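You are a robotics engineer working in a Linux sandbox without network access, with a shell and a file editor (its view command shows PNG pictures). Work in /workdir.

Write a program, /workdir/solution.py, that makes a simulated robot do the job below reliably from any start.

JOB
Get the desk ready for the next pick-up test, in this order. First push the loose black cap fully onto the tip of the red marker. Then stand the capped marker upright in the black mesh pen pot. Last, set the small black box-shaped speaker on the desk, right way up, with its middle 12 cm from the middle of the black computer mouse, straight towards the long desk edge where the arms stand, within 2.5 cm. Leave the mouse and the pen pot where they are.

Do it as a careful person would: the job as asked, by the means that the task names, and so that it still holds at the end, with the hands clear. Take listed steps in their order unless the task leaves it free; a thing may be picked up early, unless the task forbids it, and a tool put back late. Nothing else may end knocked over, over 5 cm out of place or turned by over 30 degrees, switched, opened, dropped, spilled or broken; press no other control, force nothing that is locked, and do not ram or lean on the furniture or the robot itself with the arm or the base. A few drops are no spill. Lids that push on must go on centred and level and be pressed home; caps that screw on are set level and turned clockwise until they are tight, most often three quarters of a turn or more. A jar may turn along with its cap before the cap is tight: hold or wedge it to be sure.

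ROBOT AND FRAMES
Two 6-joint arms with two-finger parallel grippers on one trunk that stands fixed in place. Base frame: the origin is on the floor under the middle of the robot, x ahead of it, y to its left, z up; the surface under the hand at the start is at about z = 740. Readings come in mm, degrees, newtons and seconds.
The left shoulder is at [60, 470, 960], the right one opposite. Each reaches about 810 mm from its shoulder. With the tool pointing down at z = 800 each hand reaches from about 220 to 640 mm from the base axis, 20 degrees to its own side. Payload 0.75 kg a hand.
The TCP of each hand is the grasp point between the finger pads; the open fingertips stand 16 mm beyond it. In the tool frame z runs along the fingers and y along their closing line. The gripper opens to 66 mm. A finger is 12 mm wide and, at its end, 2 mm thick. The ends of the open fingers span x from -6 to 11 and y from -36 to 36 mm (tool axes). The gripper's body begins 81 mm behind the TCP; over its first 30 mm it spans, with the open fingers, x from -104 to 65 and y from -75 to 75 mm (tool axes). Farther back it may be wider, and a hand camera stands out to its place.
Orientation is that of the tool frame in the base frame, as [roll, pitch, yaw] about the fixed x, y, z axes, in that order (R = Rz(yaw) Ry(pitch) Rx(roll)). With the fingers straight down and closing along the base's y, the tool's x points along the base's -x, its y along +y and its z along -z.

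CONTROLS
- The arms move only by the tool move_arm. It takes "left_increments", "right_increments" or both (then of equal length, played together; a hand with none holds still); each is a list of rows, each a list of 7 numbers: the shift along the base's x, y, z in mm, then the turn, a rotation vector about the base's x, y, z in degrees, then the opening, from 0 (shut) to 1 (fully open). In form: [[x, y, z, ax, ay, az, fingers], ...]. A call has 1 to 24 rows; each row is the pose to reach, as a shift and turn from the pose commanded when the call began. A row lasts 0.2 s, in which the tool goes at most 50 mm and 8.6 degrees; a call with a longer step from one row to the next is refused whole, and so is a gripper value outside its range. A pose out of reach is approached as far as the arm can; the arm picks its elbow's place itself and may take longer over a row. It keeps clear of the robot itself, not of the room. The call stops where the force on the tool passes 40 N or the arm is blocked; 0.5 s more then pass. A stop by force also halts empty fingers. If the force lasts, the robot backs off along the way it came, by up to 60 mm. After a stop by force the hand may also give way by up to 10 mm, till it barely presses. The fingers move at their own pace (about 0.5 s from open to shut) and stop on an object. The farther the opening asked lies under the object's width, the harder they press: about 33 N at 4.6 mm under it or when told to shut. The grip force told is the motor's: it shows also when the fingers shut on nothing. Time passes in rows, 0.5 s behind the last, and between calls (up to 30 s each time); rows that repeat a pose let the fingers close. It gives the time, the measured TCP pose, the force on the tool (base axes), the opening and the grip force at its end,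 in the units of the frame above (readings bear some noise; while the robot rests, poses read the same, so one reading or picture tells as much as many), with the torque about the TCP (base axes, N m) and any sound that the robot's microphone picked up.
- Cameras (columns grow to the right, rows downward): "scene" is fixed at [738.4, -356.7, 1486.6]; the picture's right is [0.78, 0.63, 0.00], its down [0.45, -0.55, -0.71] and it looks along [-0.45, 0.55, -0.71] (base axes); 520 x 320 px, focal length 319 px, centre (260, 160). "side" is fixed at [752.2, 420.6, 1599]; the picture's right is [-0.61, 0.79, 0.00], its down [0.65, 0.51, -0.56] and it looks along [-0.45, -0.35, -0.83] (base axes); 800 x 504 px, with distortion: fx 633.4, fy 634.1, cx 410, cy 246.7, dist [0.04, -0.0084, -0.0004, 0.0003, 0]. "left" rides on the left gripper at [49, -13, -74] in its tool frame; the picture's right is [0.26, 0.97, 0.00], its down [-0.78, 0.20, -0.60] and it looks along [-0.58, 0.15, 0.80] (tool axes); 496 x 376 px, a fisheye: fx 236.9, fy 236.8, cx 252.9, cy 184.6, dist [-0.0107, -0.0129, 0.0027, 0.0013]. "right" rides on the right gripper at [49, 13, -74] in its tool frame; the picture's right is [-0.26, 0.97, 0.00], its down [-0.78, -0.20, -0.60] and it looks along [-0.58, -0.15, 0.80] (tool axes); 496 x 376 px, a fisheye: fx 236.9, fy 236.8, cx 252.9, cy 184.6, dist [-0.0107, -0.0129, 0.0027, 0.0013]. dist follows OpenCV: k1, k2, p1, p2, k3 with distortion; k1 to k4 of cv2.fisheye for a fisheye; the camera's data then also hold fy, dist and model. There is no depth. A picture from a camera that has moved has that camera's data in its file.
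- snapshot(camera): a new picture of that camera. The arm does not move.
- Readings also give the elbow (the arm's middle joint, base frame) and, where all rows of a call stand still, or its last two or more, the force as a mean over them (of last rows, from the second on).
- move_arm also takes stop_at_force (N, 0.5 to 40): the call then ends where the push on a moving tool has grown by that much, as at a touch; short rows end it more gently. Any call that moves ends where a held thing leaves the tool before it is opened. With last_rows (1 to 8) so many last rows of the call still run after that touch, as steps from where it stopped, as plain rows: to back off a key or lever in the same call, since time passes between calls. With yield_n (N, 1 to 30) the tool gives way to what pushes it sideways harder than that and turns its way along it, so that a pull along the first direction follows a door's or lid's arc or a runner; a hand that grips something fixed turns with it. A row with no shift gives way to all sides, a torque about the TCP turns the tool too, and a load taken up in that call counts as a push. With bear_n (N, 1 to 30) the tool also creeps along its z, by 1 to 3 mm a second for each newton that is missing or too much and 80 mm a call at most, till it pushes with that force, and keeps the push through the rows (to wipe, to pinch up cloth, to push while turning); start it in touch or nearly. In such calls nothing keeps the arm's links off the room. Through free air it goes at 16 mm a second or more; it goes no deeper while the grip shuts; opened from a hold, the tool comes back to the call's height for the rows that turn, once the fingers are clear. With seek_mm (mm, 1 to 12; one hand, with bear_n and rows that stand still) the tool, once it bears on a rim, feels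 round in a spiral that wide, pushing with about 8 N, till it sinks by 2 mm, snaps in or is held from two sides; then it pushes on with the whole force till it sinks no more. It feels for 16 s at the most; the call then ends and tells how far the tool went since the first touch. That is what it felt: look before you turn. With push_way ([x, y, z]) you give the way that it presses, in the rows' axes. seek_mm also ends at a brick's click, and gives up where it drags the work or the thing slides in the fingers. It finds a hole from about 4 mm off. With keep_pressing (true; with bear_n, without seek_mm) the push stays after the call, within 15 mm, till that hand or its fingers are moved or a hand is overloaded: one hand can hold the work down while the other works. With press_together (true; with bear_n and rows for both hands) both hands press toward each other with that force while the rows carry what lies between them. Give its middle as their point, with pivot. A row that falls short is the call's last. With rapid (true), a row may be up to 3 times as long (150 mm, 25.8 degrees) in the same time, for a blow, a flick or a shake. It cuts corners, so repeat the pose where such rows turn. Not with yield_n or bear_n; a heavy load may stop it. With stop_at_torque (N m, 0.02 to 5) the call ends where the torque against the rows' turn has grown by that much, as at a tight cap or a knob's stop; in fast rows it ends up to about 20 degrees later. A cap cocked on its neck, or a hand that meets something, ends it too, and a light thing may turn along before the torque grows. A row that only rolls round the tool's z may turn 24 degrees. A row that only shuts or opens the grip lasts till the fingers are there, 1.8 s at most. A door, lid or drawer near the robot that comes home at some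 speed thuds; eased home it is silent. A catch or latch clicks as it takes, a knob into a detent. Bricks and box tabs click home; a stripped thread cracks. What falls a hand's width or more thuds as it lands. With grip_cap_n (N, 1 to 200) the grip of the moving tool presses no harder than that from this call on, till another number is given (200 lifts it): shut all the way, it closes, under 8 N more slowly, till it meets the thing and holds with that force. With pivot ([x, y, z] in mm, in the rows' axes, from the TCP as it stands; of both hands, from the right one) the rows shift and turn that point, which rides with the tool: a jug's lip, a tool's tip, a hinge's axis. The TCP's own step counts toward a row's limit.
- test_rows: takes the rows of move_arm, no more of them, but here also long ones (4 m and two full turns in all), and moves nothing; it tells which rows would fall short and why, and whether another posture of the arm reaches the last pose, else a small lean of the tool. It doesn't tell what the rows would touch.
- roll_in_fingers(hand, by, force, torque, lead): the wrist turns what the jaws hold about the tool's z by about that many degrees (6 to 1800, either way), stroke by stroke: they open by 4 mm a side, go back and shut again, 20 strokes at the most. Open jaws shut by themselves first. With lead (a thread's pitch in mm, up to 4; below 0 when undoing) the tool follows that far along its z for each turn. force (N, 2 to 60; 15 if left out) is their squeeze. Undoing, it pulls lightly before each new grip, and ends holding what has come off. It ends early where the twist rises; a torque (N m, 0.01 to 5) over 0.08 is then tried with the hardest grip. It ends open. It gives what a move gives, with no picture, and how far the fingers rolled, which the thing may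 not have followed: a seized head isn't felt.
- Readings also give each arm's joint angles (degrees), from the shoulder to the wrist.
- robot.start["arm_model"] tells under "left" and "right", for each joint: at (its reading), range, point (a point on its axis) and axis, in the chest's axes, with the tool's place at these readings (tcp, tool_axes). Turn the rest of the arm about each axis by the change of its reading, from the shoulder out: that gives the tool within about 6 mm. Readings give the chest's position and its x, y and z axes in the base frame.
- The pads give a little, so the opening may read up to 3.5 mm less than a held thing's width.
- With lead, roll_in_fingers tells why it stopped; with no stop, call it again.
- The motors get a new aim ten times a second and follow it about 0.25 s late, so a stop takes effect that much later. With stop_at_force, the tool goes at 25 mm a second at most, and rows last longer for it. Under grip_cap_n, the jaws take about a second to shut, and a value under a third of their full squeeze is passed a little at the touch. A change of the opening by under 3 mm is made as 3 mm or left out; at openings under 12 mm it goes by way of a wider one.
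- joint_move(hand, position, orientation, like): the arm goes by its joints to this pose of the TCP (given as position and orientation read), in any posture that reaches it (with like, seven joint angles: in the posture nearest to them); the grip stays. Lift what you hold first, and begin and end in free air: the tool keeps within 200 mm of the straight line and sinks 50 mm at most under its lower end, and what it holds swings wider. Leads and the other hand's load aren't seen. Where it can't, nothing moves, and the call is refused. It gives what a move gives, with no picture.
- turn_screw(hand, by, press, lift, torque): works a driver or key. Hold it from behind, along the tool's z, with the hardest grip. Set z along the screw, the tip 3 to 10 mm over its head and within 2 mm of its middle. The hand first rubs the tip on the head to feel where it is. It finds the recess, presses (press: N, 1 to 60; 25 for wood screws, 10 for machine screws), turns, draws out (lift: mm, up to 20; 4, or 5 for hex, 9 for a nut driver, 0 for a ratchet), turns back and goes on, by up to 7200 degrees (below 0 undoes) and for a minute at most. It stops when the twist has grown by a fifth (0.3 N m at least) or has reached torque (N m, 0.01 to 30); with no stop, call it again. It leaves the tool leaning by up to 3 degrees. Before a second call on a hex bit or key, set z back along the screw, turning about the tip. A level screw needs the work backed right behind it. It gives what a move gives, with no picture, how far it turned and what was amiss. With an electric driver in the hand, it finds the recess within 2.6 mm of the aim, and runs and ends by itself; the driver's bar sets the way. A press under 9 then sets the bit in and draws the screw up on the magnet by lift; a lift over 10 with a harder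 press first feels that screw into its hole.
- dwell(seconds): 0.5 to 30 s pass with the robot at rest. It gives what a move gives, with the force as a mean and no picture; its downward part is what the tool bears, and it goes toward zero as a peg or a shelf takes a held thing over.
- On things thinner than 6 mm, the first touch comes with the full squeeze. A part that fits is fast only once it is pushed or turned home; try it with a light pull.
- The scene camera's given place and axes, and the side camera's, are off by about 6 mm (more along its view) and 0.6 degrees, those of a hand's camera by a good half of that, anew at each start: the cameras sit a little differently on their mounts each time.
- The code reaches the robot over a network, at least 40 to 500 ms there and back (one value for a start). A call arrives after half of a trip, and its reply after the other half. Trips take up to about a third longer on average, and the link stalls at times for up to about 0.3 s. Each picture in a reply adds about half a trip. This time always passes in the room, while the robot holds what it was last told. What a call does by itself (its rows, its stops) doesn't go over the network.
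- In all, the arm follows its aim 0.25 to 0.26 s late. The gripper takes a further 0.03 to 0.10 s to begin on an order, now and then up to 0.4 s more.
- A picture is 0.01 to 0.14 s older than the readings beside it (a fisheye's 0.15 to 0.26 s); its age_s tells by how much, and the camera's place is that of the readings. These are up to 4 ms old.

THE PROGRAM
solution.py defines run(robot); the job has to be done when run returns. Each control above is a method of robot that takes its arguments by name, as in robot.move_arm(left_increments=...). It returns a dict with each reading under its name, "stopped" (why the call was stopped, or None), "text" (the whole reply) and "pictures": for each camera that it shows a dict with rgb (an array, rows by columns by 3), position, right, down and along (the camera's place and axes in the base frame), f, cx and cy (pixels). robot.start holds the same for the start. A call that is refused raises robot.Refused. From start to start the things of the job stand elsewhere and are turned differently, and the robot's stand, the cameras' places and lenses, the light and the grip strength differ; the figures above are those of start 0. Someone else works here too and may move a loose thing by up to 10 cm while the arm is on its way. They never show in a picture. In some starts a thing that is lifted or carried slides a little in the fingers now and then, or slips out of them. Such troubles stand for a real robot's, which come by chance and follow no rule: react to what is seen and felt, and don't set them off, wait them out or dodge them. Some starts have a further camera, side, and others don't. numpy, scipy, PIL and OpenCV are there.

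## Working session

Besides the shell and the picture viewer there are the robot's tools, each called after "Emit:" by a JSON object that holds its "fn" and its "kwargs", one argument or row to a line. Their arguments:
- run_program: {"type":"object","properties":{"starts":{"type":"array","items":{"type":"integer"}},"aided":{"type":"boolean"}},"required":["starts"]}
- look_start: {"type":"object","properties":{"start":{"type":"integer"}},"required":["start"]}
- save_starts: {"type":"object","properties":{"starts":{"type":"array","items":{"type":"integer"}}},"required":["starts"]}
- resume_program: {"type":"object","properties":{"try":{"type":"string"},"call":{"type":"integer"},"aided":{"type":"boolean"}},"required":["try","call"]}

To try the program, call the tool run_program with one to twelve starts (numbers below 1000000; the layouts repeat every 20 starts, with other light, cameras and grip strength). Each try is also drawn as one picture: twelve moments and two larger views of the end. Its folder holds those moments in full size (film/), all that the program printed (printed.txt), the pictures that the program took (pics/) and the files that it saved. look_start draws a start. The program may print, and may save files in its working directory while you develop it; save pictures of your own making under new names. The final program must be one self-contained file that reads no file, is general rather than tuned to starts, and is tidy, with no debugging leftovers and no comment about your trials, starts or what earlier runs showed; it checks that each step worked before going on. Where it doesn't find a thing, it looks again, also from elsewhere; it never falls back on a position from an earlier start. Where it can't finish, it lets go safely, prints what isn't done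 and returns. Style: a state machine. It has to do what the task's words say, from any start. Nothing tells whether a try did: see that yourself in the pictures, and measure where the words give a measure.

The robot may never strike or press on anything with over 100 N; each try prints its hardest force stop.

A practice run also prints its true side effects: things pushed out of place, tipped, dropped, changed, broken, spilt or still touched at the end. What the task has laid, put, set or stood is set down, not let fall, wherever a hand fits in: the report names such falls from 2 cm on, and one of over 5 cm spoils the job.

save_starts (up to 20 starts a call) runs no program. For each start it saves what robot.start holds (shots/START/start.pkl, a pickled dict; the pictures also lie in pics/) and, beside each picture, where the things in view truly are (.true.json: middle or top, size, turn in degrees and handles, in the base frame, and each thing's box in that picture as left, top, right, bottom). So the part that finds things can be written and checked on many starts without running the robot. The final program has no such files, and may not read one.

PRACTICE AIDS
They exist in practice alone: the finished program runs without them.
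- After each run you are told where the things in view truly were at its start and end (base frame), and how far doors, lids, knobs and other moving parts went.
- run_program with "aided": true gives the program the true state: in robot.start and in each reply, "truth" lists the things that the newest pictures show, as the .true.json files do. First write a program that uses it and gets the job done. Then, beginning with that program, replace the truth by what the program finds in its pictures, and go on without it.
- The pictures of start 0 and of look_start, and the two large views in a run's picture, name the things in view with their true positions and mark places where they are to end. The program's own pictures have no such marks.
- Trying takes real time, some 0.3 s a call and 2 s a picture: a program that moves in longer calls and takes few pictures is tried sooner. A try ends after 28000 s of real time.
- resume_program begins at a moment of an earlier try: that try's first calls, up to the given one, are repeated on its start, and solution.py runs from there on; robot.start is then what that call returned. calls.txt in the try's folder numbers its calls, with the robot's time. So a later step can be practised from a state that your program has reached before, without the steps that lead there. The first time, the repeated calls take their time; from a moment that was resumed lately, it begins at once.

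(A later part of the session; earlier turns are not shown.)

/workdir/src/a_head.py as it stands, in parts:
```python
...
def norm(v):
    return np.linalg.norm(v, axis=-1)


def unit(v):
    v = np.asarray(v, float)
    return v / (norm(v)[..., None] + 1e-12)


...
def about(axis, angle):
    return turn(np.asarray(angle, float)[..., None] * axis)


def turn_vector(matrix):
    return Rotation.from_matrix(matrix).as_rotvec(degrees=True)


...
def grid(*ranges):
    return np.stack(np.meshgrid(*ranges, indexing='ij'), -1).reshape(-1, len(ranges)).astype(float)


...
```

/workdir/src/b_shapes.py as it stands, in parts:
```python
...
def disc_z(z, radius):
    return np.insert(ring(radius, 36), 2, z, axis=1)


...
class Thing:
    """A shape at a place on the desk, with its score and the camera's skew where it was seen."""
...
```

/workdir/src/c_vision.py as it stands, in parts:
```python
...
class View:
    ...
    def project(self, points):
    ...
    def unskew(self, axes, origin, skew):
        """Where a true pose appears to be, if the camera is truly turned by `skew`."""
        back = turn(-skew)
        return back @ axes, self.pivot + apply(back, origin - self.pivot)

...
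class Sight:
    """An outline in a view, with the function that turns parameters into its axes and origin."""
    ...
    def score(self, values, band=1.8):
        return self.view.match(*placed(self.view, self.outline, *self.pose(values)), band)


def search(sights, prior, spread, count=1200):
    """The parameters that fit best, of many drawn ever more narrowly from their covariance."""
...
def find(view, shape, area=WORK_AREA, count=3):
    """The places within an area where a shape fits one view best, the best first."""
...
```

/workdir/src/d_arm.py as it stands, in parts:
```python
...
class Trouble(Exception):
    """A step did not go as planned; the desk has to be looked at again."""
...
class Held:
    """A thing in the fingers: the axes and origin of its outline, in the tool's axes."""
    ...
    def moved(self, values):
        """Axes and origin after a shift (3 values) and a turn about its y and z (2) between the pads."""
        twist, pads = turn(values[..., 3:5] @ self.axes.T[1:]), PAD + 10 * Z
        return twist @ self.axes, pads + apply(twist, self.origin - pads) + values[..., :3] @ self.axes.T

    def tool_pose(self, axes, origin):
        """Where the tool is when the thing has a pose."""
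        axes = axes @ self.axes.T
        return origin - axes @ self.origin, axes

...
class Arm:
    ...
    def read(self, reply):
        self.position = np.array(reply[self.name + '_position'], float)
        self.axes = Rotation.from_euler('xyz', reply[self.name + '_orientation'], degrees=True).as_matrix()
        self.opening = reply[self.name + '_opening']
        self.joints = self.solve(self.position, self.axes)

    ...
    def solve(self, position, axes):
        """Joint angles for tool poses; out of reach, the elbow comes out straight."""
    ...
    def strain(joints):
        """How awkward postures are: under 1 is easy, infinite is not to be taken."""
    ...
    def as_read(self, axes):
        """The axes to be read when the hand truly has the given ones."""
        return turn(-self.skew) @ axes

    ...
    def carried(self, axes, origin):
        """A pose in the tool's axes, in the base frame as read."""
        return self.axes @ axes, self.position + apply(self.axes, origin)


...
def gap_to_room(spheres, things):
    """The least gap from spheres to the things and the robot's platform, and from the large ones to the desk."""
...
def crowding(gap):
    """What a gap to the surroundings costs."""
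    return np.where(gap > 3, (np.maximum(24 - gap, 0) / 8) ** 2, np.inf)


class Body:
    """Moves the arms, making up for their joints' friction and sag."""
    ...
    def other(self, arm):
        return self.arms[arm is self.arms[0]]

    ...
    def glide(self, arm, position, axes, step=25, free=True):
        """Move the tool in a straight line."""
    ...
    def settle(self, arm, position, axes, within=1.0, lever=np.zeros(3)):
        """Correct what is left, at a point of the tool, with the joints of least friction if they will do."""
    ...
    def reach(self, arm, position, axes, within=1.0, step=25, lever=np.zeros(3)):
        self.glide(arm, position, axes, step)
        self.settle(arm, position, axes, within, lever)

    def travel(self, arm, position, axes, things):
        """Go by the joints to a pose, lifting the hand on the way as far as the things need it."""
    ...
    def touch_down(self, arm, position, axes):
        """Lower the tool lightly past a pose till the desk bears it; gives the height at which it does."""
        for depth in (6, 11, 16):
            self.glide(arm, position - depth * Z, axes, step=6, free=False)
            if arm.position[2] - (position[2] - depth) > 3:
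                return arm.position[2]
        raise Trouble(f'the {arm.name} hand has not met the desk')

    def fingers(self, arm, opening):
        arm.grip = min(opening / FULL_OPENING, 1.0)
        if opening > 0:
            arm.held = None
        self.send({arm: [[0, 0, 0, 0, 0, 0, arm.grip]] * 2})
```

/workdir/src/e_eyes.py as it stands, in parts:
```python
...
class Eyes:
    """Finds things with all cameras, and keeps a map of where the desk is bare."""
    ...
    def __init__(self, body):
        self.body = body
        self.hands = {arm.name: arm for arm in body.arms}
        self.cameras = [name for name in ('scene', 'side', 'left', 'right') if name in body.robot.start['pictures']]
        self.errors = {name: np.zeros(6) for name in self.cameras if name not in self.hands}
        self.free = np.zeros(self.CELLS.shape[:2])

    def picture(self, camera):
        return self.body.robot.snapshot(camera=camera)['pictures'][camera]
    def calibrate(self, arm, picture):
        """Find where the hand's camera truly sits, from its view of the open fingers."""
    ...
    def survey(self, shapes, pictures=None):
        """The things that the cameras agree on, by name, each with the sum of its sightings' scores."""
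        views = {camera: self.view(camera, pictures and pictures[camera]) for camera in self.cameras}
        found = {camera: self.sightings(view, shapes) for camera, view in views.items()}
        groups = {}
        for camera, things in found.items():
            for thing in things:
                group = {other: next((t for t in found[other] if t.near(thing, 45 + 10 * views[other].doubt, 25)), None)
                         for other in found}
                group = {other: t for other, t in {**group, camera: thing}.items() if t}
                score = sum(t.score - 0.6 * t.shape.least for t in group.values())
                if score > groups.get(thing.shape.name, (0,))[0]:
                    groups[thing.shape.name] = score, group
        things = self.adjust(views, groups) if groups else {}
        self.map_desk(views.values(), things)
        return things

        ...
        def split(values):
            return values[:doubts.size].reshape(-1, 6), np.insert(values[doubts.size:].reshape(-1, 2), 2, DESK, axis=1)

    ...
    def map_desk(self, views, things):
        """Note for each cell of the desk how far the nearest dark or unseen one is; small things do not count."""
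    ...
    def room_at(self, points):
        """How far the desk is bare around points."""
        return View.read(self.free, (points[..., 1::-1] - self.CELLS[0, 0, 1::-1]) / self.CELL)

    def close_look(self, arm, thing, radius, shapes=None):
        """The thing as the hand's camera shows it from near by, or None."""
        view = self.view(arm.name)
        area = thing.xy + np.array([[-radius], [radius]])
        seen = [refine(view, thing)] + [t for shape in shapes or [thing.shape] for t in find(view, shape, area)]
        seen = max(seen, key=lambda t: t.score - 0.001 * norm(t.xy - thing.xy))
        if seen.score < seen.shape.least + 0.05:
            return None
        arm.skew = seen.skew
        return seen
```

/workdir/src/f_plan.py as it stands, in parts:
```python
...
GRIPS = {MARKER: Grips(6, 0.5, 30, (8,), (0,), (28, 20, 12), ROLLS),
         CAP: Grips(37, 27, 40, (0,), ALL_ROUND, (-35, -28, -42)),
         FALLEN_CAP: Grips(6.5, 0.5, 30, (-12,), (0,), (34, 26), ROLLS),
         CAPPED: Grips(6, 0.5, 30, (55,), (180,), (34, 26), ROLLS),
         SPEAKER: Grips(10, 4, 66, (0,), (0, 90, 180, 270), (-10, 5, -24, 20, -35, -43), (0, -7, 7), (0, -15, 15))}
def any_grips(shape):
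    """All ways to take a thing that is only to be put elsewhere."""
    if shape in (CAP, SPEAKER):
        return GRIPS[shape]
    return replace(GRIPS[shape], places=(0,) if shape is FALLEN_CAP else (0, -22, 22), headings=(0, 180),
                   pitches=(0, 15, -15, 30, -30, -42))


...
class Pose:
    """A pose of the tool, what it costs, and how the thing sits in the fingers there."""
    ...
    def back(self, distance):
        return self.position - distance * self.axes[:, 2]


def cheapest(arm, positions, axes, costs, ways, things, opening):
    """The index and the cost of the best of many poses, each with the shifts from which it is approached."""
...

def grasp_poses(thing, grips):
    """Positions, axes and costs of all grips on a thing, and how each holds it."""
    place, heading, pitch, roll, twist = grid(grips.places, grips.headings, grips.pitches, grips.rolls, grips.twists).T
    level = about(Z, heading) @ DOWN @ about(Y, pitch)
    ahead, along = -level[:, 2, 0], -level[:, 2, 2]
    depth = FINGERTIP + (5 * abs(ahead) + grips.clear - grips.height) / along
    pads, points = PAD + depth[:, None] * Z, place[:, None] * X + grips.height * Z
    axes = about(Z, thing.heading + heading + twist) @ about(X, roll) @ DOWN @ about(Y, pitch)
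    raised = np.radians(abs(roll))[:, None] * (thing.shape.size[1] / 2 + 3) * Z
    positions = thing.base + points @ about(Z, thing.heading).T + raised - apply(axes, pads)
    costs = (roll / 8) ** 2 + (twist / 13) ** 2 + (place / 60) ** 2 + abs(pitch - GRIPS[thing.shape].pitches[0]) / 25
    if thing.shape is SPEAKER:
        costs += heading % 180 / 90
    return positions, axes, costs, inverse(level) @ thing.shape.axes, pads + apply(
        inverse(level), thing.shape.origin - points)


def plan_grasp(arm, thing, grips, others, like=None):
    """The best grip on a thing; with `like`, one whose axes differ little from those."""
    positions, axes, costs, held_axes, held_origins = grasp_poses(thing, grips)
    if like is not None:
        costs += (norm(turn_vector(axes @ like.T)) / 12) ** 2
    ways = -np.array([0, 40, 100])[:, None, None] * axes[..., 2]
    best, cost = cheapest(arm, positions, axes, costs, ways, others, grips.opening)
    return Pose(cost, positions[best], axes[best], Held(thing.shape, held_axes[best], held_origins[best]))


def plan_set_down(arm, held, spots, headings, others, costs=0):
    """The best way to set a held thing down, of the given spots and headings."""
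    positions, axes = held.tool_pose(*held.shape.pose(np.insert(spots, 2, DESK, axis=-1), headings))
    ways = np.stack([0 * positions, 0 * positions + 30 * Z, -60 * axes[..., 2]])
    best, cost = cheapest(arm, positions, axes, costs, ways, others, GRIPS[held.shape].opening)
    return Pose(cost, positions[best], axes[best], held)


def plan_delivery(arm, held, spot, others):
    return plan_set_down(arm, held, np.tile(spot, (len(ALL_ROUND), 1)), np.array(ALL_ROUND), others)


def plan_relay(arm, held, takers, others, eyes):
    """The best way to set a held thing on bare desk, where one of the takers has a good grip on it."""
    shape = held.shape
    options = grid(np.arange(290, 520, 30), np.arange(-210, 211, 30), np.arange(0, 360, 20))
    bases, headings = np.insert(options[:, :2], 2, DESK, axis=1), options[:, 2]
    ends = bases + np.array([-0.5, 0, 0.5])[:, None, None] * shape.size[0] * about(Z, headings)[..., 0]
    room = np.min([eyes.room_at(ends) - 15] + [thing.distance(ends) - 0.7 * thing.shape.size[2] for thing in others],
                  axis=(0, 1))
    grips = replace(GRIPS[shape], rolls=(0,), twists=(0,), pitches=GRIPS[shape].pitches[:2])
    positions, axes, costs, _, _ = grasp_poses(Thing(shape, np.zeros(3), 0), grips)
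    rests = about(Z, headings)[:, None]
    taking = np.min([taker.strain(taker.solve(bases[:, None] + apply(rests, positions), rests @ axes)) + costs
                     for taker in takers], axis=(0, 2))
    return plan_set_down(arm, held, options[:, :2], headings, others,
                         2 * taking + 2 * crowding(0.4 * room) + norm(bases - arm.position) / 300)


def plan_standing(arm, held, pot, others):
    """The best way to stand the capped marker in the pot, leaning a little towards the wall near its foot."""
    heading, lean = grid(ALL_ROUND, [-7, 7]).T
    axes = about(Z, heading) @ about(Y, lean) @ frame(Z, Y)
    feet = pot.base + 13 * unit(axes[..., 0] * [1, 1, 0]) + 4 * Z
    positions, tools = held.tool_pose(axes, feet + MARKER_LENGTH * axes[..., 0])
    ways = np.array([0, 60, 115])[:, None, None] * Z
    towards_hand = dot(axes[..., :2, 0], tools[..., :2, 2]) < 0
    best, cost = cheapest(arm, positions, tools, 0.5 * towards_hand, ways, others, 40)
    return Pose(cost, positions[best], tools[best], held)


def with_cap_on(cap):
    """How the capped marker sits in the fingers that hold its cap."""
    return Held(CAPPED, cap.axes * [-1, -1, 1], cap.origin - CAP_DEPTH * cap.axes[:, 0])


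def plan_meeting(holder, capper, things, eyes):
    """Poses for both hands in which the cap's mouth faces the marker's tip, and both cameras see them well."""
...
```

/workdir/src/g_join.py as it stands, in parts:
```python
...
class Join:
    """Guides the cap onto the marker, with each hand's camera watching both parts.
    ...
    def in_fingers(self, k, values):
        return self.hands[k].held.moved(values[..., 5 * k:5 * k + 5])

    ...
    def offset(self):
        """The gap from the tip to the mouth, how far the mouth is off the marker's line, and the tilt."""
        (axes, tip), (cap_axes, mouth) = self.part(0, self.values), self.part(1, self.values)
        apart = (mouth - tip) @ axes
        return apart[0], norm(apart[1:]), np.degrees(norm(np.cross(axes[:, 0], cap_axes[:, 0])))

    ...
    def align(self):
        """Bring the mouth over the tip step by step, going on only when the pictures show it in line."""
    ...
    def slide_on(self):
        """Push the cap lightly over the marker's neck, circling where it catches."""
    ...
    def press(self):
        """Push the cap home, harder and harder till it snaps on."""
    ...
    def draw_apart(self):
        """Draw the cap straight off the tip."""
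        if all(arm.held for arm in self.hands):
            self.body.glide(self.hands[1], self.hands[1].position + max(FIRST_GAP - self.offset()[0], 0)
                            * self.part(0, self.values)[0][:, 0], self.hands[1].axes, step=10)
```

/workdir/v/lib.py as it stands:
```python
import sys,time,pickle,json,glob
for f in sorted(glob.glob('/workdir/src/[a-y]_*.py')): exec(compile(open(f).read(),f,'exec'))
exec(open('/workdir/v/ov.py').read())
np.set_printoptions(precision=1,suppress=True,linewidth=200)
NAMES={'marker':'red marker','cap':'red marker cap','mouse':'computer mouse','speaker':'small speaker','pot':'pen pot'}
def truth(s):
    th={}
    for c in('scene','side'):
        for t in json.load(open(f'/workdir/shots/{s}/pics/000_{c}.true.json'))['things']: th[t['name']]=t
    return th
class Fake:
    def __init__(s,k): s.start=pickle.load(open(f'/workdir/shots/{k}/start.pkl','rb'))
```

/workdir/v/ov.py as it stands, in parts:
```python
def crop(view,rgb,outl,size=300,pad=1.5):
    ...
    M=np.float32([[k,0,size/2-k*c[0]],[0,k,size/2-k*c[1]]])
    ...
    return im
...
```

```bash
cd /workdir; cat > src/h_job.py <<'E'
# ---------------------------------------------------------------- the job

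SPEAKER_OFFSET = np.array([-120.0, 0])      # from the mouse, towards the desk's edge at the robot
LOOKOUTS = [(480, 110), (600, 40), (400, 20), (560, 220)]
MOST_TROUBLES, MOST_PICKS = 14, 24


@dataclass
class Route:
    """How a thing gets into a hand: `arm` takes it, and sets it down for the `takers` if there are any."""
    cost: float
    name: str
    arm: Arm
    grips: Grips
    takers: list = None


class Job:
    """The state machine: each state is a method that gives the next one, or None at the end."""

    def __init__(self, robot):
        self.robot = robot
        self.body = Body(robot)
        self.arms = self.body.arms
        self.eyes = Eyes(self.body)
        self.things, self.picks, self.join = {}, [], None
        self.capped = self.stood = self.placed = False

    def run(self):
        state, troubles = self.begin, 0
        while state:
            try:
                state = state()
            except (Trouble, self.robot.Refused) as trouble:
                print(f'{state.__name__}: {trouble}')
                troubles += 1
                state = self.recover if troubles < MOST_TROUBLES and len(self.picks) < MOST_PICKS else self.give_up
        steps = {'capping the marker': self.capped, 'standing the marker in the pot': self.stood,
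                 'setting the speaker down before the mouse': self.placed}
        undone = [step for step, done in steps.items() if not done]
        print('Not done: ' + '; '.join(undone) if undone else 'The desk is ready.')

    # ---- states

    def begin(self):
        pictures = self.robot.start['pictures']
        for arm in self.arms:
            self.eyes.calibrate(arm, pictures[arm.name])
        self.things = self.eyes.survey(self.on_desk(), pictures)
        return self.survey if self.needed() - set(self.things) else self.choose

    def survey(self):
        """Look at the whole desk, from other places too if need be, and judge what is done."""
        found = {}
        for lookout in LOOKOUTS:
            for arm in sorted(self.arms, key=lambda a: not a.held):
                self.withdraw(arm, lookout if lookout[1] > 100 or arm.side > 0 else (lookout[0], 250))
            found = {**found, **self.eyes.survey(self.on_desk())}
            self.things.update(found)
            if self.capped and not self.holder('marker') and 'pot' in found:
                self.stood = self.eyes.red_in(found['pot']) and not ('marker' in found and found['marker'].score > 0.5)
            if self.stood:
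                self.things.pop('marker', None)
            missing = self.needed() - set(found)
            if not missing:
                self.placed = self.stood and not self.holder('speaker') and norm(
                    found['speaker'].xy - found['mouse'].xy - SPEAKER_OFFSET) < 14
                return self.choose
        raise Trouble('not in sight: ' + ', '.join(sorted(missing)))

    def choose(self):
        if not self.capped:
            return self.cap_marker if self.holder('marker') and self.holder('cap') else self.fetch_parts
        if not self.stood:
            return self.stand_marker if self.holder('marker') else self.fetch_marker
        if not self.placed:
            return self.place_speaker if self.holder('speaker') else self.fetch_speaker
        return None

    def fetch_parts(self):
        """Take the next step towards having the marker in one hand and the cap in the other."""
        plans = []
        for holder, capper in (self.arms, self.arms[::-1]):
            if self.holder('marker') in (None, holder) and self.holder('cap') in (None, capper):
                plans.append([self.route(name, [arm], sequel) for name, arm, sequel in (
                    ('marker', holder, lambda arm, held: 0),
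                    ('cap', capper, lambda arm, held: self.standing(arm, with_cap_on(held)).cost)) if not arm.held])
        routes = min(plans, key=lambda plan: sum(route.cost for route in plan))
        return self.take(min(routes, key=lambda route: not route.takers))

    def fetch_marker(self):
        return self.take(self.route('marker', self.arms, lambda arm, held: self.standing(arm, held).cost))

    def fetch_speaker(self):
        return self.take(self.route('speaker', self.arms, lambda arm, held: self.delivery(arm, held).cost))

    def cap_marker(self):
        body, holder, capper = self.body, self.holder('marker'), self.holder('cap')
        holding, capping = plan_meeting(holder, capper, self.others(), self.eyes)
        if not np.isfinite(holding.cost):
            raise Trouble('the hands cannot meet')
        body.travel(capper, capping.position - 50 * capping.axes @ capper.held.axes[:, 0], capping.axes, self.others())
        body.travel(holder, holding.position, holding.axes, self.others())
        body.settle(holder, holding.position, holding.axes, within=4)
        body.reach(capper, capping.position, capping.axes, within=4)
        self.join = Join(body, self.eyes, holder, capper)
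        self.join.align()
        self.join.slide_on()
        self.join.press()
        capper.held = with_cap_on(Held(CAP, *self.join.in_fingers(1, self.join.values)))
        self.capped, self.join = True, None
        body.fingers(holder, 40)
        body.glide(holder, holder.position - 55 * holder.axes[:, 2], holder.axes)
        self.eyes.check_hold(capper)
        return self.choose

    def stand_marker(self):
        body, arm = self.body, self.holder('marker')
        self.withdraw(body.other(arm))
        pose = self.feasible(self.standing(arm, arm.held), 'pot')
        outward = unit(pose.axes[:, 2] * [1, 1, 0])
        body.travel(arm, pose.position + 125 * Z - 90 * outward + 25 * np.cross(Z, outward), pose.axes, self.others())
        self.eyes.check_hold(arm)
        for radius, height in ((45, 50), (15, 14)):
            pot = self.look_closely(arm, 'pot', radius)
            pose = self.feasible(self.standing(arm, arm.held, pose.axes), 'pot')
            foot = pose.position + pose.axes @ (arm.held.origin - MARKER_LENGTH * arm.held.axes[:, 0])
            centred = pose.position + np.append(pot.xy - foot[:2], 0)
            if height > 20:
                body.reach(arm, centred + 118 * Z, arm.as_read(pose.axes), within=3)
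            body.reach(arm, (centred if height > 20 else pose.position) + height * Z, arm.as_read(pose.axes), within=3)
        self.let_go(arm, pose, 40)
        return self.survey

    def place_speaker(self):
        arm = self.holder('speaker')
        for _ in range(3):
            mouse = self.things['mouse']
            pose = self.feasible(self.delivery(arm, arm.held), "speaker's place")
            self.body.travel(arm, pose.position + 30 * Z, arm.as_read(pose.axes), self.others())
            self.things.update(self.eyes.survey([MOUSE]))
            if norm(self.things['mouse'].xy - mouse.xy) < 15:
                self.set_down(arm, pose)
                return self.survey
        raise Trouble('the mouse does not stay in one place')

    def recover(self):
        """Get the hands into free air."""
        join, self.join = self.join, None
        if join:
            join.draw_apart()
        for arm in self.arms:
            self.rise(arm)
        return self.survey

    def give_up(self):
        """Set down what the hands hold, as low as can be, and take them away."""
        for arm in self.arms:
            for step in (self.rise, self.put_aside, self.withdraw):
                try:
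                    step(arm)
                except (Trouble, self.robot.Refused) as trouble:
                    print(f'give_up: {trouble}')

    # ---- what is where

    def holder(self, name):
        return next((arm for arm in self.arms if arm.held and arm.held.shape.name == name), None)

    def on_desk(self):
        """The shapes that may be on the desk now."""
        parts = [CAPPED] if self.capped else [MARKER, CAP] + [FALLEN_CAP] * ('cap' in self.picks)
        return [shape for shape in [MOUSE, POT, SPEAKER] + parts if not self.holder(shape.name)]

    def needed(self):
        return {shape.name for shape in self.on_desk()} - ({'marker'} if self.stood else set())

    def others(self, *names):
        """The things on the desk, but for the named ones."""
        return [replace(thing, shape=FULL_POT) if name == 'pot' and self.stood else thing
                for name, thing in self.things.items() if name not in names]

    def look_closely(self, arm, name, radius):
        thing = self.eyes.close_look(arm, self.things[name], radius)
        if thing is None:
            raise Trouble(f'the {name} is not where it was')
        self.things[name] = thing
        return thing

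    # ---- plans

    @staticmethod
    def feasible(pose, goal):
        if not np.isfinite(pose.cost):
            raise Trouble(f'the hand cannot get at the {goal}')
        return pose

    def standing(self, arm, held, like=None):
        return plan_standing(arm, held, self.things['pot'], self.others('pot', 'marker', 'cap'), like)

    def delivery(self, arm, held):
        return plan_delivery(arm, held, self.things['mouse'].xy + SPEAKER_OFFSET, self.others('speaker'))

    def route(self, name, arms, sequel):
        """The cheapest way to get a thing into one of some hands, counting the cost of what follows."""
        thing, others = self.things[name], self.others(name)
        routes, sequels = [], {}
        for arm in arms:
            for pitch in GRIPS[thing.shape].pitches:
                grips = replace(GRIPS[thing.shape], pitches=(pitch,))
                pose = plan_grasp(arm, thing, grips, others)
                following = sequel(arm, pose.held)
                sequels[arm] = min(following, sequels.get(arm, np.inf))
                routes.append(Route(pose.cost + following, name, arm, grips))
        least = min(sequels.values())
        for arm in self.arms:
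            cost = plan_grasp(arm, thing, any_grips(thing.shape), others).cost + 6 * bool(arm.held)
            routes.append(Route(cost + least + 7 + 4 * self.picks.count(name), name, arm, any_grips(thing.shape),
                                [taker for taker in arms if sequels[taker] < least + 2]))
        return min(routes, key=lambda route: route.cost)

    # ---- moves

    def take(self, route):
        arm = self.feasible(route, route.name).arm
        if len(self.picks) >= MOST_PICKS:
            raise Trouble('too many attempts')
        self.put_aside(arm)
        self.withdraw(self.body.other(arm))
        self.pick(arm, route.name, route.grips)
        if route.takers:
            self.put_aside(arm, route.takers)
            self.withdraw(arm)
        return self.choose

    def pick(self, arm, name, grips):
        """Close in on a thing, looking at it twice on the way, and lift it."""
        body, others = self.body, self.others(name)
        pose = self.feasible(plan_grasp(arm, self.things[name], grips, others), name)
        arm.grip = grips.opening / FULL_OPENING
        body.travel(arm, pose.back(100), arm.as_read(pose.axes), self.others())
        for radius, distance in ((40, 38), (15, 12)):
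            thing = self.look_closely(arm, name, radius)
            pose = self.feasible(plan_grasp(arm, thing, grips, others, pose.axes), name)
            body.reach(arm, pose.back(distance), arm.as_read(pose.axes), within=distance / 10)
        axes = arm.as_read(pose.axes)
        if thing.shape is CAP:
            body.reach(arm, pose.position, axes, step=8)
        else:
            body.reach(arm, pose.position + 5 * Z, axes, step=8)
            if thing.shape is not SPEAKER:
                body.fingers(arm, 19)
            height = body.touch_down(arm, pose.position - grips.clear * Z, axes)
            body.glide(arm, np.append(pose.position[:2], height + grips.clear + 1), axes)
        body.fingers(arm, 0)
        self.picks.append(name)
        width = thing.shape.size[int(abs(pose.held.axes[1, 1]) > 0.5)]
        if not width - 5 < arm.opening < width + 2.5:
            body.fingers(arm, grips.opening)
            raise Trouble(f'the fingers have not closed properly on the {name}')
        arm.held = pose.held
        del self.things[name]
        body.glide(arm, arm.position + 25 * Z, arm.axes, step=12)

    def put_aside(self, arm, takers=None):
        """Set what a hand holds on bare desk."""
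        if arm.held:
            self.withdraw(self.body.other(arm))
            pose = self.feasible(plan_relay(arm, arm.held, takers or [arm], self.others(), self.eyes), 'bare desk')
            self.body.travel(arm, pose.position + 25 * Z, arm.as_read(pose.axes), self.others())
            self.set_down(arm, pose)

    def set_down(self, arm, pose):
        shape = pose.held.shape
        axes = pose.axes @ pose.held.axes @ shape.axes.T
        base = pose.position + pose.axes @ pose.held.origin - axes @ shape.origin
        self.body.reach(arm, pose.position + 10 * Z, arm.as_read(pose.axes), within=2, step=12)
        self.let_go(arm, pose, GRIPS[shape].opening)
        self.things[shape.name] = Thing(shape, base, np.degrees(np.arctan2(axes[1, 0], axes[0, 0])))

    def let_go(self, arm, pose, opening):
        """Lower a held thing till it is borne, open the fingers and draw the hand back."""
        body, axes = self.body, arm.as_read(pose.axes)
        height = body.touch_down(arm, pose.position, axes)
        body.glide(arm, np.append(pose.position[:2], height), axes, free=False)
        body.fingers(arm, opening)
        body.glide(arm, arm.position - 55 * arm.axes[:, 2] + 5 * Z, arm.axes, step=15)

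    def rise(self, arm):
        """Lift a hand till it and its load are clear of the desk and the things on it."""
        centres, radii = arm.spheres()
        for lift in range(0, 150, 10):
            spheres = centres + lift * Z, radii
            if min(gap_to_room(spheres, self.others()), (spheres[0][:, 2] - radii).min() - DESK) > 20:
                break
        if lift:
            self.body.glide(arm, arm.position + lift * Z, arm.axes, step=15)

    def withdraw(self, arm, lookout=(480, 330)):
        """Take a hand out of the other's way: up to a lookout, or with its load low over bare desk."""
        pose = plan_waiting(arm, self.others(), self.eyes) if arm.held else Pose()
        position, axes = (pose.position + 25 * Z, pose.axes) if np.isfinite(pose.cost) else arm.lookout(*lookout)
        if norm(position - arm.position) > 30:
            arm.grip = 0 if arm.held else 1
            self.body.travel(arm, position, axes, self.others())


def run(robot):
    Job(robot).run()
E
python3 - <<'E'
def sub(f,a,b):
    s=open(f).read(); assert a in s,(f,a); open(f,'w').write(s.replace(a,b,1))
f='/workdir/src/f_plan.py'
sub(f,'''def plan_relay(arm, held, takers, others, eyes):
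    """The best way to set a held thing on bare desk, where one of the takers has a good grip on it."""
    shape = held.shape
    options = grid(np.arange(290, 520, 30), np.arange(-210, 211, 30), np.arange(0, 360, 20))
    bases, headings = np.insert(options[:, :2], 2, DESK, axis=1), options[:, 2]
    ends = bases + np.array([-0.5, 0, 0.5])[:, None, None] * shape.size[0] * about(Z, headings)[..., 0]
    room = np.min([eyes.room_at(ends) - 15] + [thing.distance(ends) - 0.7 * thing.shape.size[2] for thing in others],
                  axis=(0, 1))
''','''def bare_spots(shape, aside, others, eyes):
    """Places and headings for a thing, at these distances to the left, and what their lack of room costs."""
    options = grid(np.arange(290, 520, 30), aside, np.arange(0, 360, 20))
    bases, headings = np.insert(options[:, :2], 2, DESK, axis=1), options[:, 2]
    ends = bases + np.array([-0.5, 0, 0.5])[:, None, None] * shape.size[0] * about(Z, headings)[..., 0]
    room = np.min([eyes.room_at(ends) - 15] + [thing.distance(ends) - 0.7 * thing.shape.size[2] for thing in others],
                  axis=(0, 1))
    return bases, headings, 2 * crowding(0.4 * room)


def plan_waiting(arm, others, eyes):
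    """Where a hand may keep its load just over the desk, out of the other hand's way."""
    bases, headings, costs = bare_spots(arm.held.shape, arm.side * np.arange(230, 360, 30), others, eyes)
    return plan_set_down(arm, arm.held, bases[:, :2], headings, others, costs + bases[:, 0] / 100)


def plan_relay(arm, held, takers, others, eyes):
    """The best way to set a held thing on bare desk, where one of the takers has a good grip on it."""
    shape = held.shape
    bases, headings, costs = bare_spots(shape, np.arange(-210, 211, 30), others, eyes)
''')
sub(f,'''    positions, axes, costs, _, _ = grasp_poses(Thing(shape, np.zeros(3), 0), grips)''','''    positions, axes, grip_costs, _, _ = grasp_poses(Thing(shape, np.zeros(3), 0), grips)''')
sub(f,'''rests @ axes)) + costs
''','''rests @ axes)) + grip_costs
''')
sub(f,'''    return plan_set_down(arm, held, options[:, :2], headings, others,
                         2 * taking + 2 * crowding(0.4 * room) + norm(bases - arm.position) / 300)''','''    costs += 2 * taking + norm(bases - arm.position) / 300
    return plan_set_down(arm, held, bases[:, :2], headings, others, costs)''')
sub(f,'def plan_standing(arm, held, pot, others):','def plan_standing(arm, held, pot, others, like=None):')
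sub(f,'''    best, cost = cheapest(arm, positions, tools, 0.5 * towards_hand, ways, others, 40)''','''    best, cost = cheapest(arm, positions, tools, 0.5 * towards_hand + unlike(tools, like), ways, others, 40)''')
sub(f,'''    """The best grip on a thing; with `like`, one whose axes differ little from those."""
    positions, axes, costs, held_axes, held_origins = grasp_poses(thing, grips)
    if like is not None:
        costs += (norm(turn_vector(axes @ like.T)) / 12) ** 2
''','''    """The best grip on a thing."""
    positions, axes, costs, held_axes, held_origins = grasp_poses(thing, grips)
''')
sub(f,'cheapest(arm, positions, axes, costs, ways, others, grips.opening)','cheapest(arm, positions, axes, costs + unlike(axes, like), ways, others, grips.opening)')
sub(f,'''def grasp_poses(''','''def unlike(axes, like):
    """What it costs to turn away from axes that were chosen before, if any."""
    return 0 if like is None else (norm(turn_vector(axes @ like.T)) / 12) ** 2


def grasp_poses(''')
f='/workdir/src/e_eyes.py'
sub(f,'''        self.free = np.zeros(self.CELLS.shape[:2])
''','''        self.free = np.zeros(self.CELLS.shape[:2])
        self.views = {}
''')
sub(f,'''        views = {camera: self.view(camera, pictures and pictures[camera]) for camera in self.cameras}''','''        views = self.views = {camera: self.view(camera, pictures and pictures[camera]) for camera in self.cameras}''')
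sub(f,'''    def close_look(self, arm, thing, radius, shapes=None):''','''    def red_in(self, pot):
        """Whether the last survey's pictures show red within the pot."""
        inside = pot.base + np.vstack([disc_z(0, POT_RADIUS), disc_z(POT_HEIGHT, POT_RADIUS)])
        areas = []
        for view in self.views.values():
            pixels = view.project(view.unskew(np.eye(3), inside, view.skew)[1])
            mask = cv2.fillConvexPoly(np.zeros_like(view.open), cv2.convexHull(pixels.round().astype(np.int32)), 1)
            areas.append((mask * view.maps[RED]).sum() * (norm(pot.base - view.eye) / view.focal[0]) ** 2)
        return max(areas) > 60

    def check_hold(self, arm):
        """See how a held thing sits in the fingers."""
        held = arm.held
        sight = Sight(self.view(arm.name, loaded=False), held.shape.outline, lambda v: arm.carried(*held.moved(v)))
        doubt = np.zeros(5), np.diag(Held.DOUBT ** 2)
        values, _ = fit([sight], *doubt, search([sight], *doubt, 400), (2.5, 2, 1.5, 1))
        if sight.score(values) > 0.25:
            arm.held = Held(held.shape, *held.moved(values))

    def close_look(self, arm, thing, radius):''')
sub(f,'''[t for shape in shapes or [thing.shape] for t in find(view, shape, area)]''','''find(view, thing.shape, area)''')
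E
cat > v/t5.py <<'E'
exec(open('v/lib.py').read())
import sys
MODEL={'marker':MARKER,'cap':CAP,'mouse':MOUSE,'speaker':SPEAKER,'pot':POT}
def rs(r): return f'{r.name[:3]} {r.arm.name[0]} {r.cost:.1f} p{r.grips.pitches[0] if len(r.grips.pitches)==1 else "*"} {"->"+"".join(t.name[0] for t in r.takers) if r.takers else ""}'
for s in (range(20) if len(sys.argv)<2 else map(int,sys.argv[1:])):
    r=Fake(s); r.Refused=ValueError; j=Job(r); T=truth(s); t0=time.time()
    j.things={n:Thing(sh,np.r_[T[NAMES[n]]['centre'][:2],DESK],(T[NAMES[n]]['yaw']+(0 if n=='speaker' else 90)) if sh.period else 0) for n,sh in MODEL.items()}
    j.eyes.map_desk([j.eyes.view(c,r.start['pictures'][c]) for c in j.eyes.cameras],j.things)
    log=[]
    def take(route):
        arm=route.arm; log.append(rs(route))
        if not np.isfinite(route.cost): raise Trouble('inf')
        p=plan_grasp(arm,j.things[route.name],route.grips,j.others(route.name)); arm.held=p.held; del j.things[route.name]
        arm.position,arm.axes=p.position,p.axes
        if route.takers:
            p=plan_relay(arm,arm.held,route.takers,j.others(),j.eyes); shape=p.held.shape
            axes = p.axes @ p.held.axes @ shape.axes.T; base = p.position + p.axes @ p.held.origin - axes @ shape.origin
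            j.things[route.name]=Thing(shape,base,np.degrees(np.arctan2(axes[1, 0], axes[0, 0]))); arm.held=None; j.picks.append(route.name)
            log.append(f'[{p.cost:.1f} {base[:2].round()} {j.things[route.name].heading:.0f}]')
        elif route.name=='marker':
            p=plan_waiting(arm,j.others(),j.eyes); log.append(f'w{p.cost:.1f}')
    j.take=take
    try:
        while not(j.holder('marker') and j.holder('cap')) and len(log)<9: j.fetch_parts()
        M,C=j.holder('marker'),j.holder('cap'); t1=time.time()
        a,b=plan_meeting(M,C,j.others(),j.eyes); log.append(f'meet {a.cost:.1f} {(a.position+a.axes@M.held.origin).round()} {(10*a.axes@M.held.axes[:,0]).round()} {time.time()-t1:.1f}s')
        M.held=C.held=None; j.capped=j.stood=True
        while not j.holder('speaker') and len(log)<14: j.fetch_speaker()
    except Trouble as e: log.append(str(e))
    print(s,' | '.join(log),'%.0fs'%(time.time()-t0))
E
python3 v/t5.py
```

```text
0 mar r 4.4 p28  | w2.9 | cap l 0.9 p-35  | meet 1.8 [394. -12. 851.] [-9.  4.  1.] 0.1s | spe l 1.4 p-24  0s
1 mar l 7.7 p28  | w2.9 | cap r 4.3 p-35  | meet 2.2 [ 316. -177.  882.] [ 0. -9.  5.] 0.1s | spe l 4.3 p-35  0s
2 mar r 2.8 p28  | w2.9 | cap l 0.6 p-28  | meet 2.2 [357. -57. 866.] [7. 7. 1.] 0.1s | spe l 1.9 p-24  0s
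3 mar r 0.2 p28  | w2.9 | cap l 0.9 p-35  | meet 1.7 [486.  55. 816.] [-2. 10.  2.] 0.1s | spe l 11.4 p* ->r | [1.2 [410. -30.] -100] | spe r 0.1 p-10  0s
4 mar l 9.7 p* ->r | [6.7 [320. -60.] 0] | mar r 11.7 p* ->r | [0.4 [ 320. -120.] -40] | mar r 1.1 p12  | w3.0 | cap l 0.8 p-35  | meet 1.5 [458.  37. 826.] [-1.  9.  3.] 0.1s | spe l 2.3 p-35  0s
5 mar r 0.3 p28  | w2.9 | cap l 2.5 p-42  | meet 1.8 [400. -41. 874.] [-9.  3.  1.] 0.1s | spe r 7.1 p-35  0s
6 mar r 1.8 p28  | w2.9 | cap l 0.6 p-28  | meet 2.2 [421.   6. 906.] [ 0. 10.  2.] 0.1s | spe l 4.3 p-43  0s
7 mar r 0.2 p28  | w2.9 | cap l 0.9 p-35  | meet 2.6 [337. -41. 909.] [-9.  4.  3.] 0.1s | spe l 2.3 p-24  0s
8 mar r 1.1 p28  | w2.9 | cap l 2.3 p-42  | meet 1.9 [395. -43. 856.] [-9.  4.  0.] 0.1s | spe l 4.0 p-43  0s
9 mar r 0.3 p28  | w2.9 | cap l 2.4 p-42  | meet 2.0 [349. -28. 898.] [-9.  3.  2.] 0.1s | spe r 8.4 p-43  0s
10 mar r 1.9 p12  | w3.1 | cap l 2.4 p-42  | meet 1.7 [460.  39. 836.] [-2. 10.  2.] 0.1s | spe r 6.9 p-43  0s
11 mar r 0.2 p28  | w2.9 | cap l 0.9 p-35  | meet 2.0 [401.  20. 863.] [-10.   3.   0.] 0.1s | spe r 5.5 p-24  0s
12 mar r 0.2 p28  | w2.9 | cap l 2.5 p-42  | meet 1.8 [420. -29. 861.] [-10.   3.  -0.] 0.1s | spe l 5.2 p-43  0s
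13 mar r 4.3 p28  | w2.9 | cap l 0.8 p-35  | meet 2.4 [367. -39. 877.] [7. 7. 2.] 0.1s | spe l 8.8 p-43  0s
14 mar l 1.8 p28  | w2.9 | cap r 0.7 p-35  | meet 1.8 [435.  64. 860.] [ 5. -9.  1.] 0.1s | spe r 5.4 p-43  0s
15 mar r 0.7 p28  | w2.9 | cap l 0.9 p-35  | meet 2.5 [354. -35. 942.] [-10.   3.   1.] 0.1s | spe l 6.5 p-43  0s
16 mar r 4.3 p28  | w2.9 | cap l 2.2 p-42  | meet 1.8 [401.  14. 846.] [-9.  3.  1.] 0.1s | spe r 3.0 p-35  0s
17 mar l 1.8 p28  | w2.9 | cap r 0.8 p-35  | meet 1.8 [443. -91. 863.] [ 4. -8.  4.] 0.1s | spe l 12.6 p* ->r | [1.3 [410. -60.] -20] | spe r 0.1 p-10  0s
18 mar r 14.8 p* ->l | [9.3 [ 290. -150.] -100] | mar l 3.6 p28  | w2.9 | cap r 2.8 p-28  | meet 2.2 [ 296. -175.  905.] [-0. -9.  4.] 0.1s | spe l 5.7 p-35  0s
19 mar r 1.1 p28  | w2.9 | cap l 2.2 p-42  | meet 2.2 [388.  84. 902.] [6. 8. 1.] 0.1s | spe l 7.7 p-43  0s
```

```bash
cd /workdir; python3 - <<'E'
import pickle
L=pickle.load(open('runs/006_start3/log.pkl','rb'))
for x in L[:6]:
    r=x[1] if isinstance(x,tuple) else x
    print(x[0] if isinstance(x,tuple) else '', list(r.get('pictures',{})), [k for k in r][:30])
E
head -8 runs/006_start3/calls.txt | cut -c1-200; ls runs/006_start3/pics | head; cat dev/arm.py | sed -n 1,200p | grep -n "truth" 
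```

```text
1 2.0 s move_arm
2 2.9 s move_arm
3 3.7 s move_arm
4 4.7 s move_arm
5 10.2 s move_arm
6 13.4 s move_arm
7 14.4 s move_arm
8 15.2 s move_arm
097_scene.json
097_scene.png
099_right.json
099_right.png
100_left.json
100_left.png
103_right.json
103_right.png
104_left.json
104_left.png
109:        r=s.r.snapshot(camera=c); s.n+=1; s.T={x['name']:x for x in r.get('truth',[])}Traceback (most recent call last):
  File "<stdin>", line 5, in <module>
AttributeError: 'str' object has no attribute 'get'
```

```bash
cd /workdir; sed -n 75,125p dev/arm.py; python3 - <<'E'
import pickle
L=pickle.load(open('runs/006_start3/log.pkl','rb'))
for x in L[:3]: print([type(y) if not isinstance(y,(str,int)) else y for y in x])
for x in L[:4]:
    r=[y for y in x if isinstance(y,dict)][0]
    print(list(r.get('pictures',{})), r.get('text','')[:900])
E
```

```text
        Q=[];q=a.q
        for i in range(1,n+1):
            q=a.ik(a.p+(p-a.p)*i/n,rotv(v*i/n)@a.R,q); Q.append(q)
        return Q
    def joint(s,a,q,step=30,turn=6):
        n=1
        while True:
            Q=[a.q+(q-a.q)*i/n for i in range(n+1)]; P=[a.fk(x) for x in Q]
            if all(np.linalg.norm(u[0]-v[0])<step and np.linalg.norm(logv(u[1]@v[1].T))<turn for u,v in zip(P,P[1:])): return Q[1:]
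            n+=1+n//4
    def settle(s,a,p,R,tol=0.8,tries=6,lever=(0,0,0),verbose=False):
        lever=np.array(lever,float)
        for i in range(tries+1):
            e=np.r_[p+R@lever-a.p-a.R@lever,logv(R@a.R.T)]
            if verbose: print('   settle',e,a.state)
            if (np.linalg.norm(e[:3])<tol and np.linalg.norm(e[3:])<1.0) or i==tries: break
            J=a.jac(a.q); J[:3]+=np.cross(np.radians(J[3:].T),a.R@lever).T
            W=np.array([1,1,1,.8,.8,.8]); best=None
            for free in([0,3,4,5],[0,2,3,4,5],[0,1,2,3,4,5]):
                dq=np.zeros(6); dq[free]=np.linalg.lstsq((J*W[:,None])[:,free],e*W,rcond=None)[0]
                res=e-J@dq
                if np.linalg.norm(res[:3])<0.6*tol and np.linalg.norm(res[3:])<0.7: break
            n=int(np.ceil(max(np.linalg.norm(e[:3])/20,np.linalg.norm(e[3:])/5)))
            s.play({a:[a.q+dq*k/n for k in range(1,n+1)]})
        return i,e
    def goto(s,a,p,R,tol=1.0,step=35,verbose=False,joint=False,**kw):
        p=np.array(p,float)
        s.play({a:s.joint(a,a.ik(p,R,a.q)) if joint else s.line(a,p,R,step)},**kw)
        e0=a.p-p
        i,e=s.settle(a,p,R,tol,verbose=verbose) if tol else (0,0)
        print(a.name,'at',p,'first',e0,'n',i,'err',e,'q',a.q,'F',a.force)
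    def fingers(s,a,v,hold=3,**kw):
        a.grip=v; r=s.take(s.r.move_arm(**{a.name+'_increments':[[0,0,0,0,0,0,float(v)]]*hold},**kw)); print(a.name,'opening',a.opening,r[a.name+'_grip_force']); return r
    def snap(s,c,tag=''):
        r=s.r.snapshot(camera=c); s.n+=1; s.T={x['name']:x for x in r.get('truth',[])}
        s.log.append((tag,c,r['pictures'][c],{h:(a.p,a.R,a.q,a.opening) for h,a in s.arm.items()},s.T))
        cv2.imwrite(f's{len(s.log):02d}_{c}_{tag}.png',r['pictures'][c]['rgb'][...,::-1])
        return r['pictures'][c]
    def save(s): pickle.dump(s.log,open('log.pkl','wb'))
['', 'right', <class 'dict'>, <class 'dict'>, <class 'dict'>]
['', 'left', <class 'dict'>, <class 'dict'>, <class 'dict'>]
['', 'right', <class 'dict'>, <class 'dict'>, <class 'dict'>]
[] 
[] 
[] 
[] 
```

```bash
cd /workdir; cat > v/trace.py <<'E'


# ================= dev harness
import pickle, time, traceback
np.set_printoptions(precision=1, suppress=True, linewidth=200)
TN={'marker':'red marker','cap':'red marker cap','mouse':'computer mouse','speaker':'small speaker','pot':'pen pot'}
def pack(r):
    r=dict(r)
    if r.get('pictures'): r['pictures']={k:{**p,'rgb':cv2.imencode('.png',np.asarray(p['rgb']))[1]} for k,p in r['pictures'].items()}
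    return r
class Proxy:
    def __init__(s,r): s.r=r; s.start=r.start; s.Refused=r.Refused; s.log=[('start',{},pack(r.start))]; s.T={}; s.last=r.start; s.note(r.start)
    def note(s,r):
        for t in r.get('truth') or []: s.T[t['name']]=t
    def call(s,n,k):
        r=getattr(s.r,n)(**k); s.log.append((n,k,pack(r))); s.note(r)
        if n!='snapshot':
            s.last=r
            if r.get('heard'): say('   heard',r['heard'])
            if r.get('stopped'): say('   STOPPED',r['stopped'])
        return r
    def move_arm(s,**k): return s.call('move_arm',k)
    def snapshot(s,**k): return s.call('snapshot',k)
P=None
def say(*a): print(f'[{len(P.log)-1} {P.last["t"]:.0f}s]',*a)
def vs(th):
    t=P.T.get(TN[th.shape.name]); s=f'{th.shape.name[:3]} {th.base[:2].round()} h{th.heading:.0f} s{th.score:.2f}'
    return s+(f' e{(th.xy-t["centre"][:2]).round()}' if t else '')
def hook(cls,name,after=None,before=None):
    f=getattr(cls,name)
    def g(self,*a,**k):
        if before: before(self,*a,**k)
        r=f(self,*a,**k)
        if after: after(self,r,*a,**k)
        return r
    g.__name__=name; setattr(cls,name,g)
def rel():
    m,c=P.T.get('red marker'),P.T.get('red marker cap')
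    return f'true d {norm(np.array(m["centre"])-c["centre"])-88:.0f}' if m and c else ''
for n in 'survey cap_marker stand_marker place_speaker recover give_up'.split(): hook(Job,n,before=lambda s,n=n:say('==',n))
hook(Job,'take',before=lambda s,r:say('== take',r.name,r.arm.name,f'{r.cost:.1f}',r.grips.pitches,[t.name for t in r.takers or []]))
hook(Eyes,'survey',lambda s,r,*a:say('  ',' | '.join(vs(t) for t in r.values())))
hook(Eyes,'close_look',lambda s,r,*a:say('   close',vs(r)+f' z{r.base[2]-DESK:.0f} skew {r.skew}' if r else None))
hook(Eyes,'check_hold',lambda s,r,a:say('   hold',a.held.origin,a.held.axes[:,0]*100),lambda s,a:say('   hold before',a.held.origin,a.held.axes[:,0]*100))
hook(Eyes,'red_in',lambda s,r,*a:say('   red_in',r))
hook(Body,'touch_down',lambda s,r,a,p,x:say(f'   touch {r-p[2]:.1f}',P.last[a.name+'_wrist_force']))
hook(Body,'fingers',lambda s,r,a,o:say('   fingers',a.name,o,a.opening) if o==0 else None)
hook(Join,'look',lambda s,r,*a,**k:say('   look',' '.join(f'{x:.2f}' for x in r),'off',np.array(s.offset()),rel(),'dp',s.values[10:13],'sk',s.values[13:]))
hook(Join,'squeeze',lambda s,r,j,f:say('   squeeze',f,np.array(s.offset()),[round(float(norm(np.array(P.last[a.name+'_wrist_force']))),0) for a in s.hands]))
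hook(Join,'slide_on',lambda s,r:say('   slid',np.array(s.offset())))
_follow=Body.follow
def follow(s,paths,free=True):
    _follow(s,paths,free)
    if not free and JOB.join: say('   push',np.array(JOB.join.offset()),P.last[JOB.join.hands[1].name+'_wrist_force'])
Body.follow=follow
def run(robot):
    global P,JOB
    P=Proxy(robot)
    try:
        JOB=Job(P); JOB.run(); say('end')
    except Exception: traceback.print_exc(file=__import__('sys').stdout)
    finally:
        if not getattr(robot,'replay',0): pickle.dump(P.log,open('log.pkl','wb'))
E
cat > mk.sh <<'E'
#!/bin/bash
# mk.sh [final]
cd /workdir; cat src/[a-z]_*.py > solution.py; [ "$1" = final ] || cat v/trace.py >> solution.py; python3 -c "import ast;ast.parse(open('solution.py').read())"
E
chmod +x mk.sh
cat > v/replay.py <<'E'
import sys,glob,pickle
for f in sorted(glob.glob('/workdir/src/[a-z]_*.py'))+['/workdir/v/trace.py','/workdir/v/ov.py']: exec(compile(open(f).read(),f,'exec'))
class End(BaseException): pass
def unpack(r):
    r=dict(r)
    if r.get('pictures'): r['pictures']={k:{**p,'rgb':cv2.imdecode(p['rgb'],1)} for k,p in r['pictures'].items()}
    return r
class Replay:
    replay=1
    class Refused(Exception): pass
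    def __init__(s,name,upto=10**9):
        s.log=pickle.load(open(glob.glob(f'/workdir/runs/{name}*')[0]+'/log.pkl','rb')); s.start=unpack(s.log[0][2]); s.i=0; s.upto=upto; s.rgb={}
    def next(s,n):
        s.i+=1
        if s.i>=len(s.log) or s.i>s.upto: raise End
        if s.log[s.i][0]!=n: print('DIVERGED at',s.i); raise End
        r=unpack(s.log[s.i][2])
        for k,p in (r.get('pictures') or {}).items(): s.rgb[k]=p['rgb']
        return r
    def move_arm(s,**k): return s.next('move_arm')
    def snapshot(s,**k): return s.next('snapshot')
def replay(name,upto=10**9):
    global R
    R=Replay(name,upto)
    try: run(R)
    except End: pass
    return R
E
python3 - <<'E'
def sub(f,a,b):
    s=open(f).read(); assert a in s,(f,a); open(f,'w').write(s.replace(a,b,1))
f='/workdir/src/f_plan.py'
sub(f,'''    costs += 2 * taking + norm(bases - arm.position) / 300
    return plan_set_down(arm, held, bases[:, :2], headings, others, costs)''','''    costs += norm(bases - arm.position) / 300
    setting = arm.strain(arm.solve(*held.tool_pose(*shape.pose(bases, headings))))
    few = np.argsort(costs + setting + 2 * taking)[:80]
    taking = [min(plan_grasp(taker, Thing(shape, bases[k], headings[k]), grips, others).cost for taker in takers)
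              for k in few]
    return plan_set_down(arm, held, bases[few, :2], headings[few], others, costs[few] + 2 * np.array(taking))''')
E
time python3 v/t5.py 4 18 17; ./mk.sh
```

```text
4 mar l 9.7 p* ->r | [15.1 [320. -90.] -60] | mar r 0.3 p20  | w2.9 | cap l 0.8 p-35  | meet 1.5 [458.  20. 837.] [-1. 10.  2.] 0.0s | spe l 2.3 p-35  0s
18 mar r 14.8 p* ->l | [9.3 [ 290. -150.] -100] | mar l 3.6 p28  | w2.9 | cap r 2.8 p-28  | meet 2.2 [ 296. -175.  905.] [-0. -9.  4.] 0.0s | spe l 5.7 p-35  0s
17 mar l 1.8 p28  | w2.9 | cap r 0.8 p-35  | meet 1.8 [443. -91. 863.] [ 4. -8.  4.] 0.1s | spe l 12.6 p* ->r | [1.4 [410. -60.] -20] | spe r 0.1 p-10  0s
real	0m1.357s
user	0m1.510s
sys	0m0.044s
```

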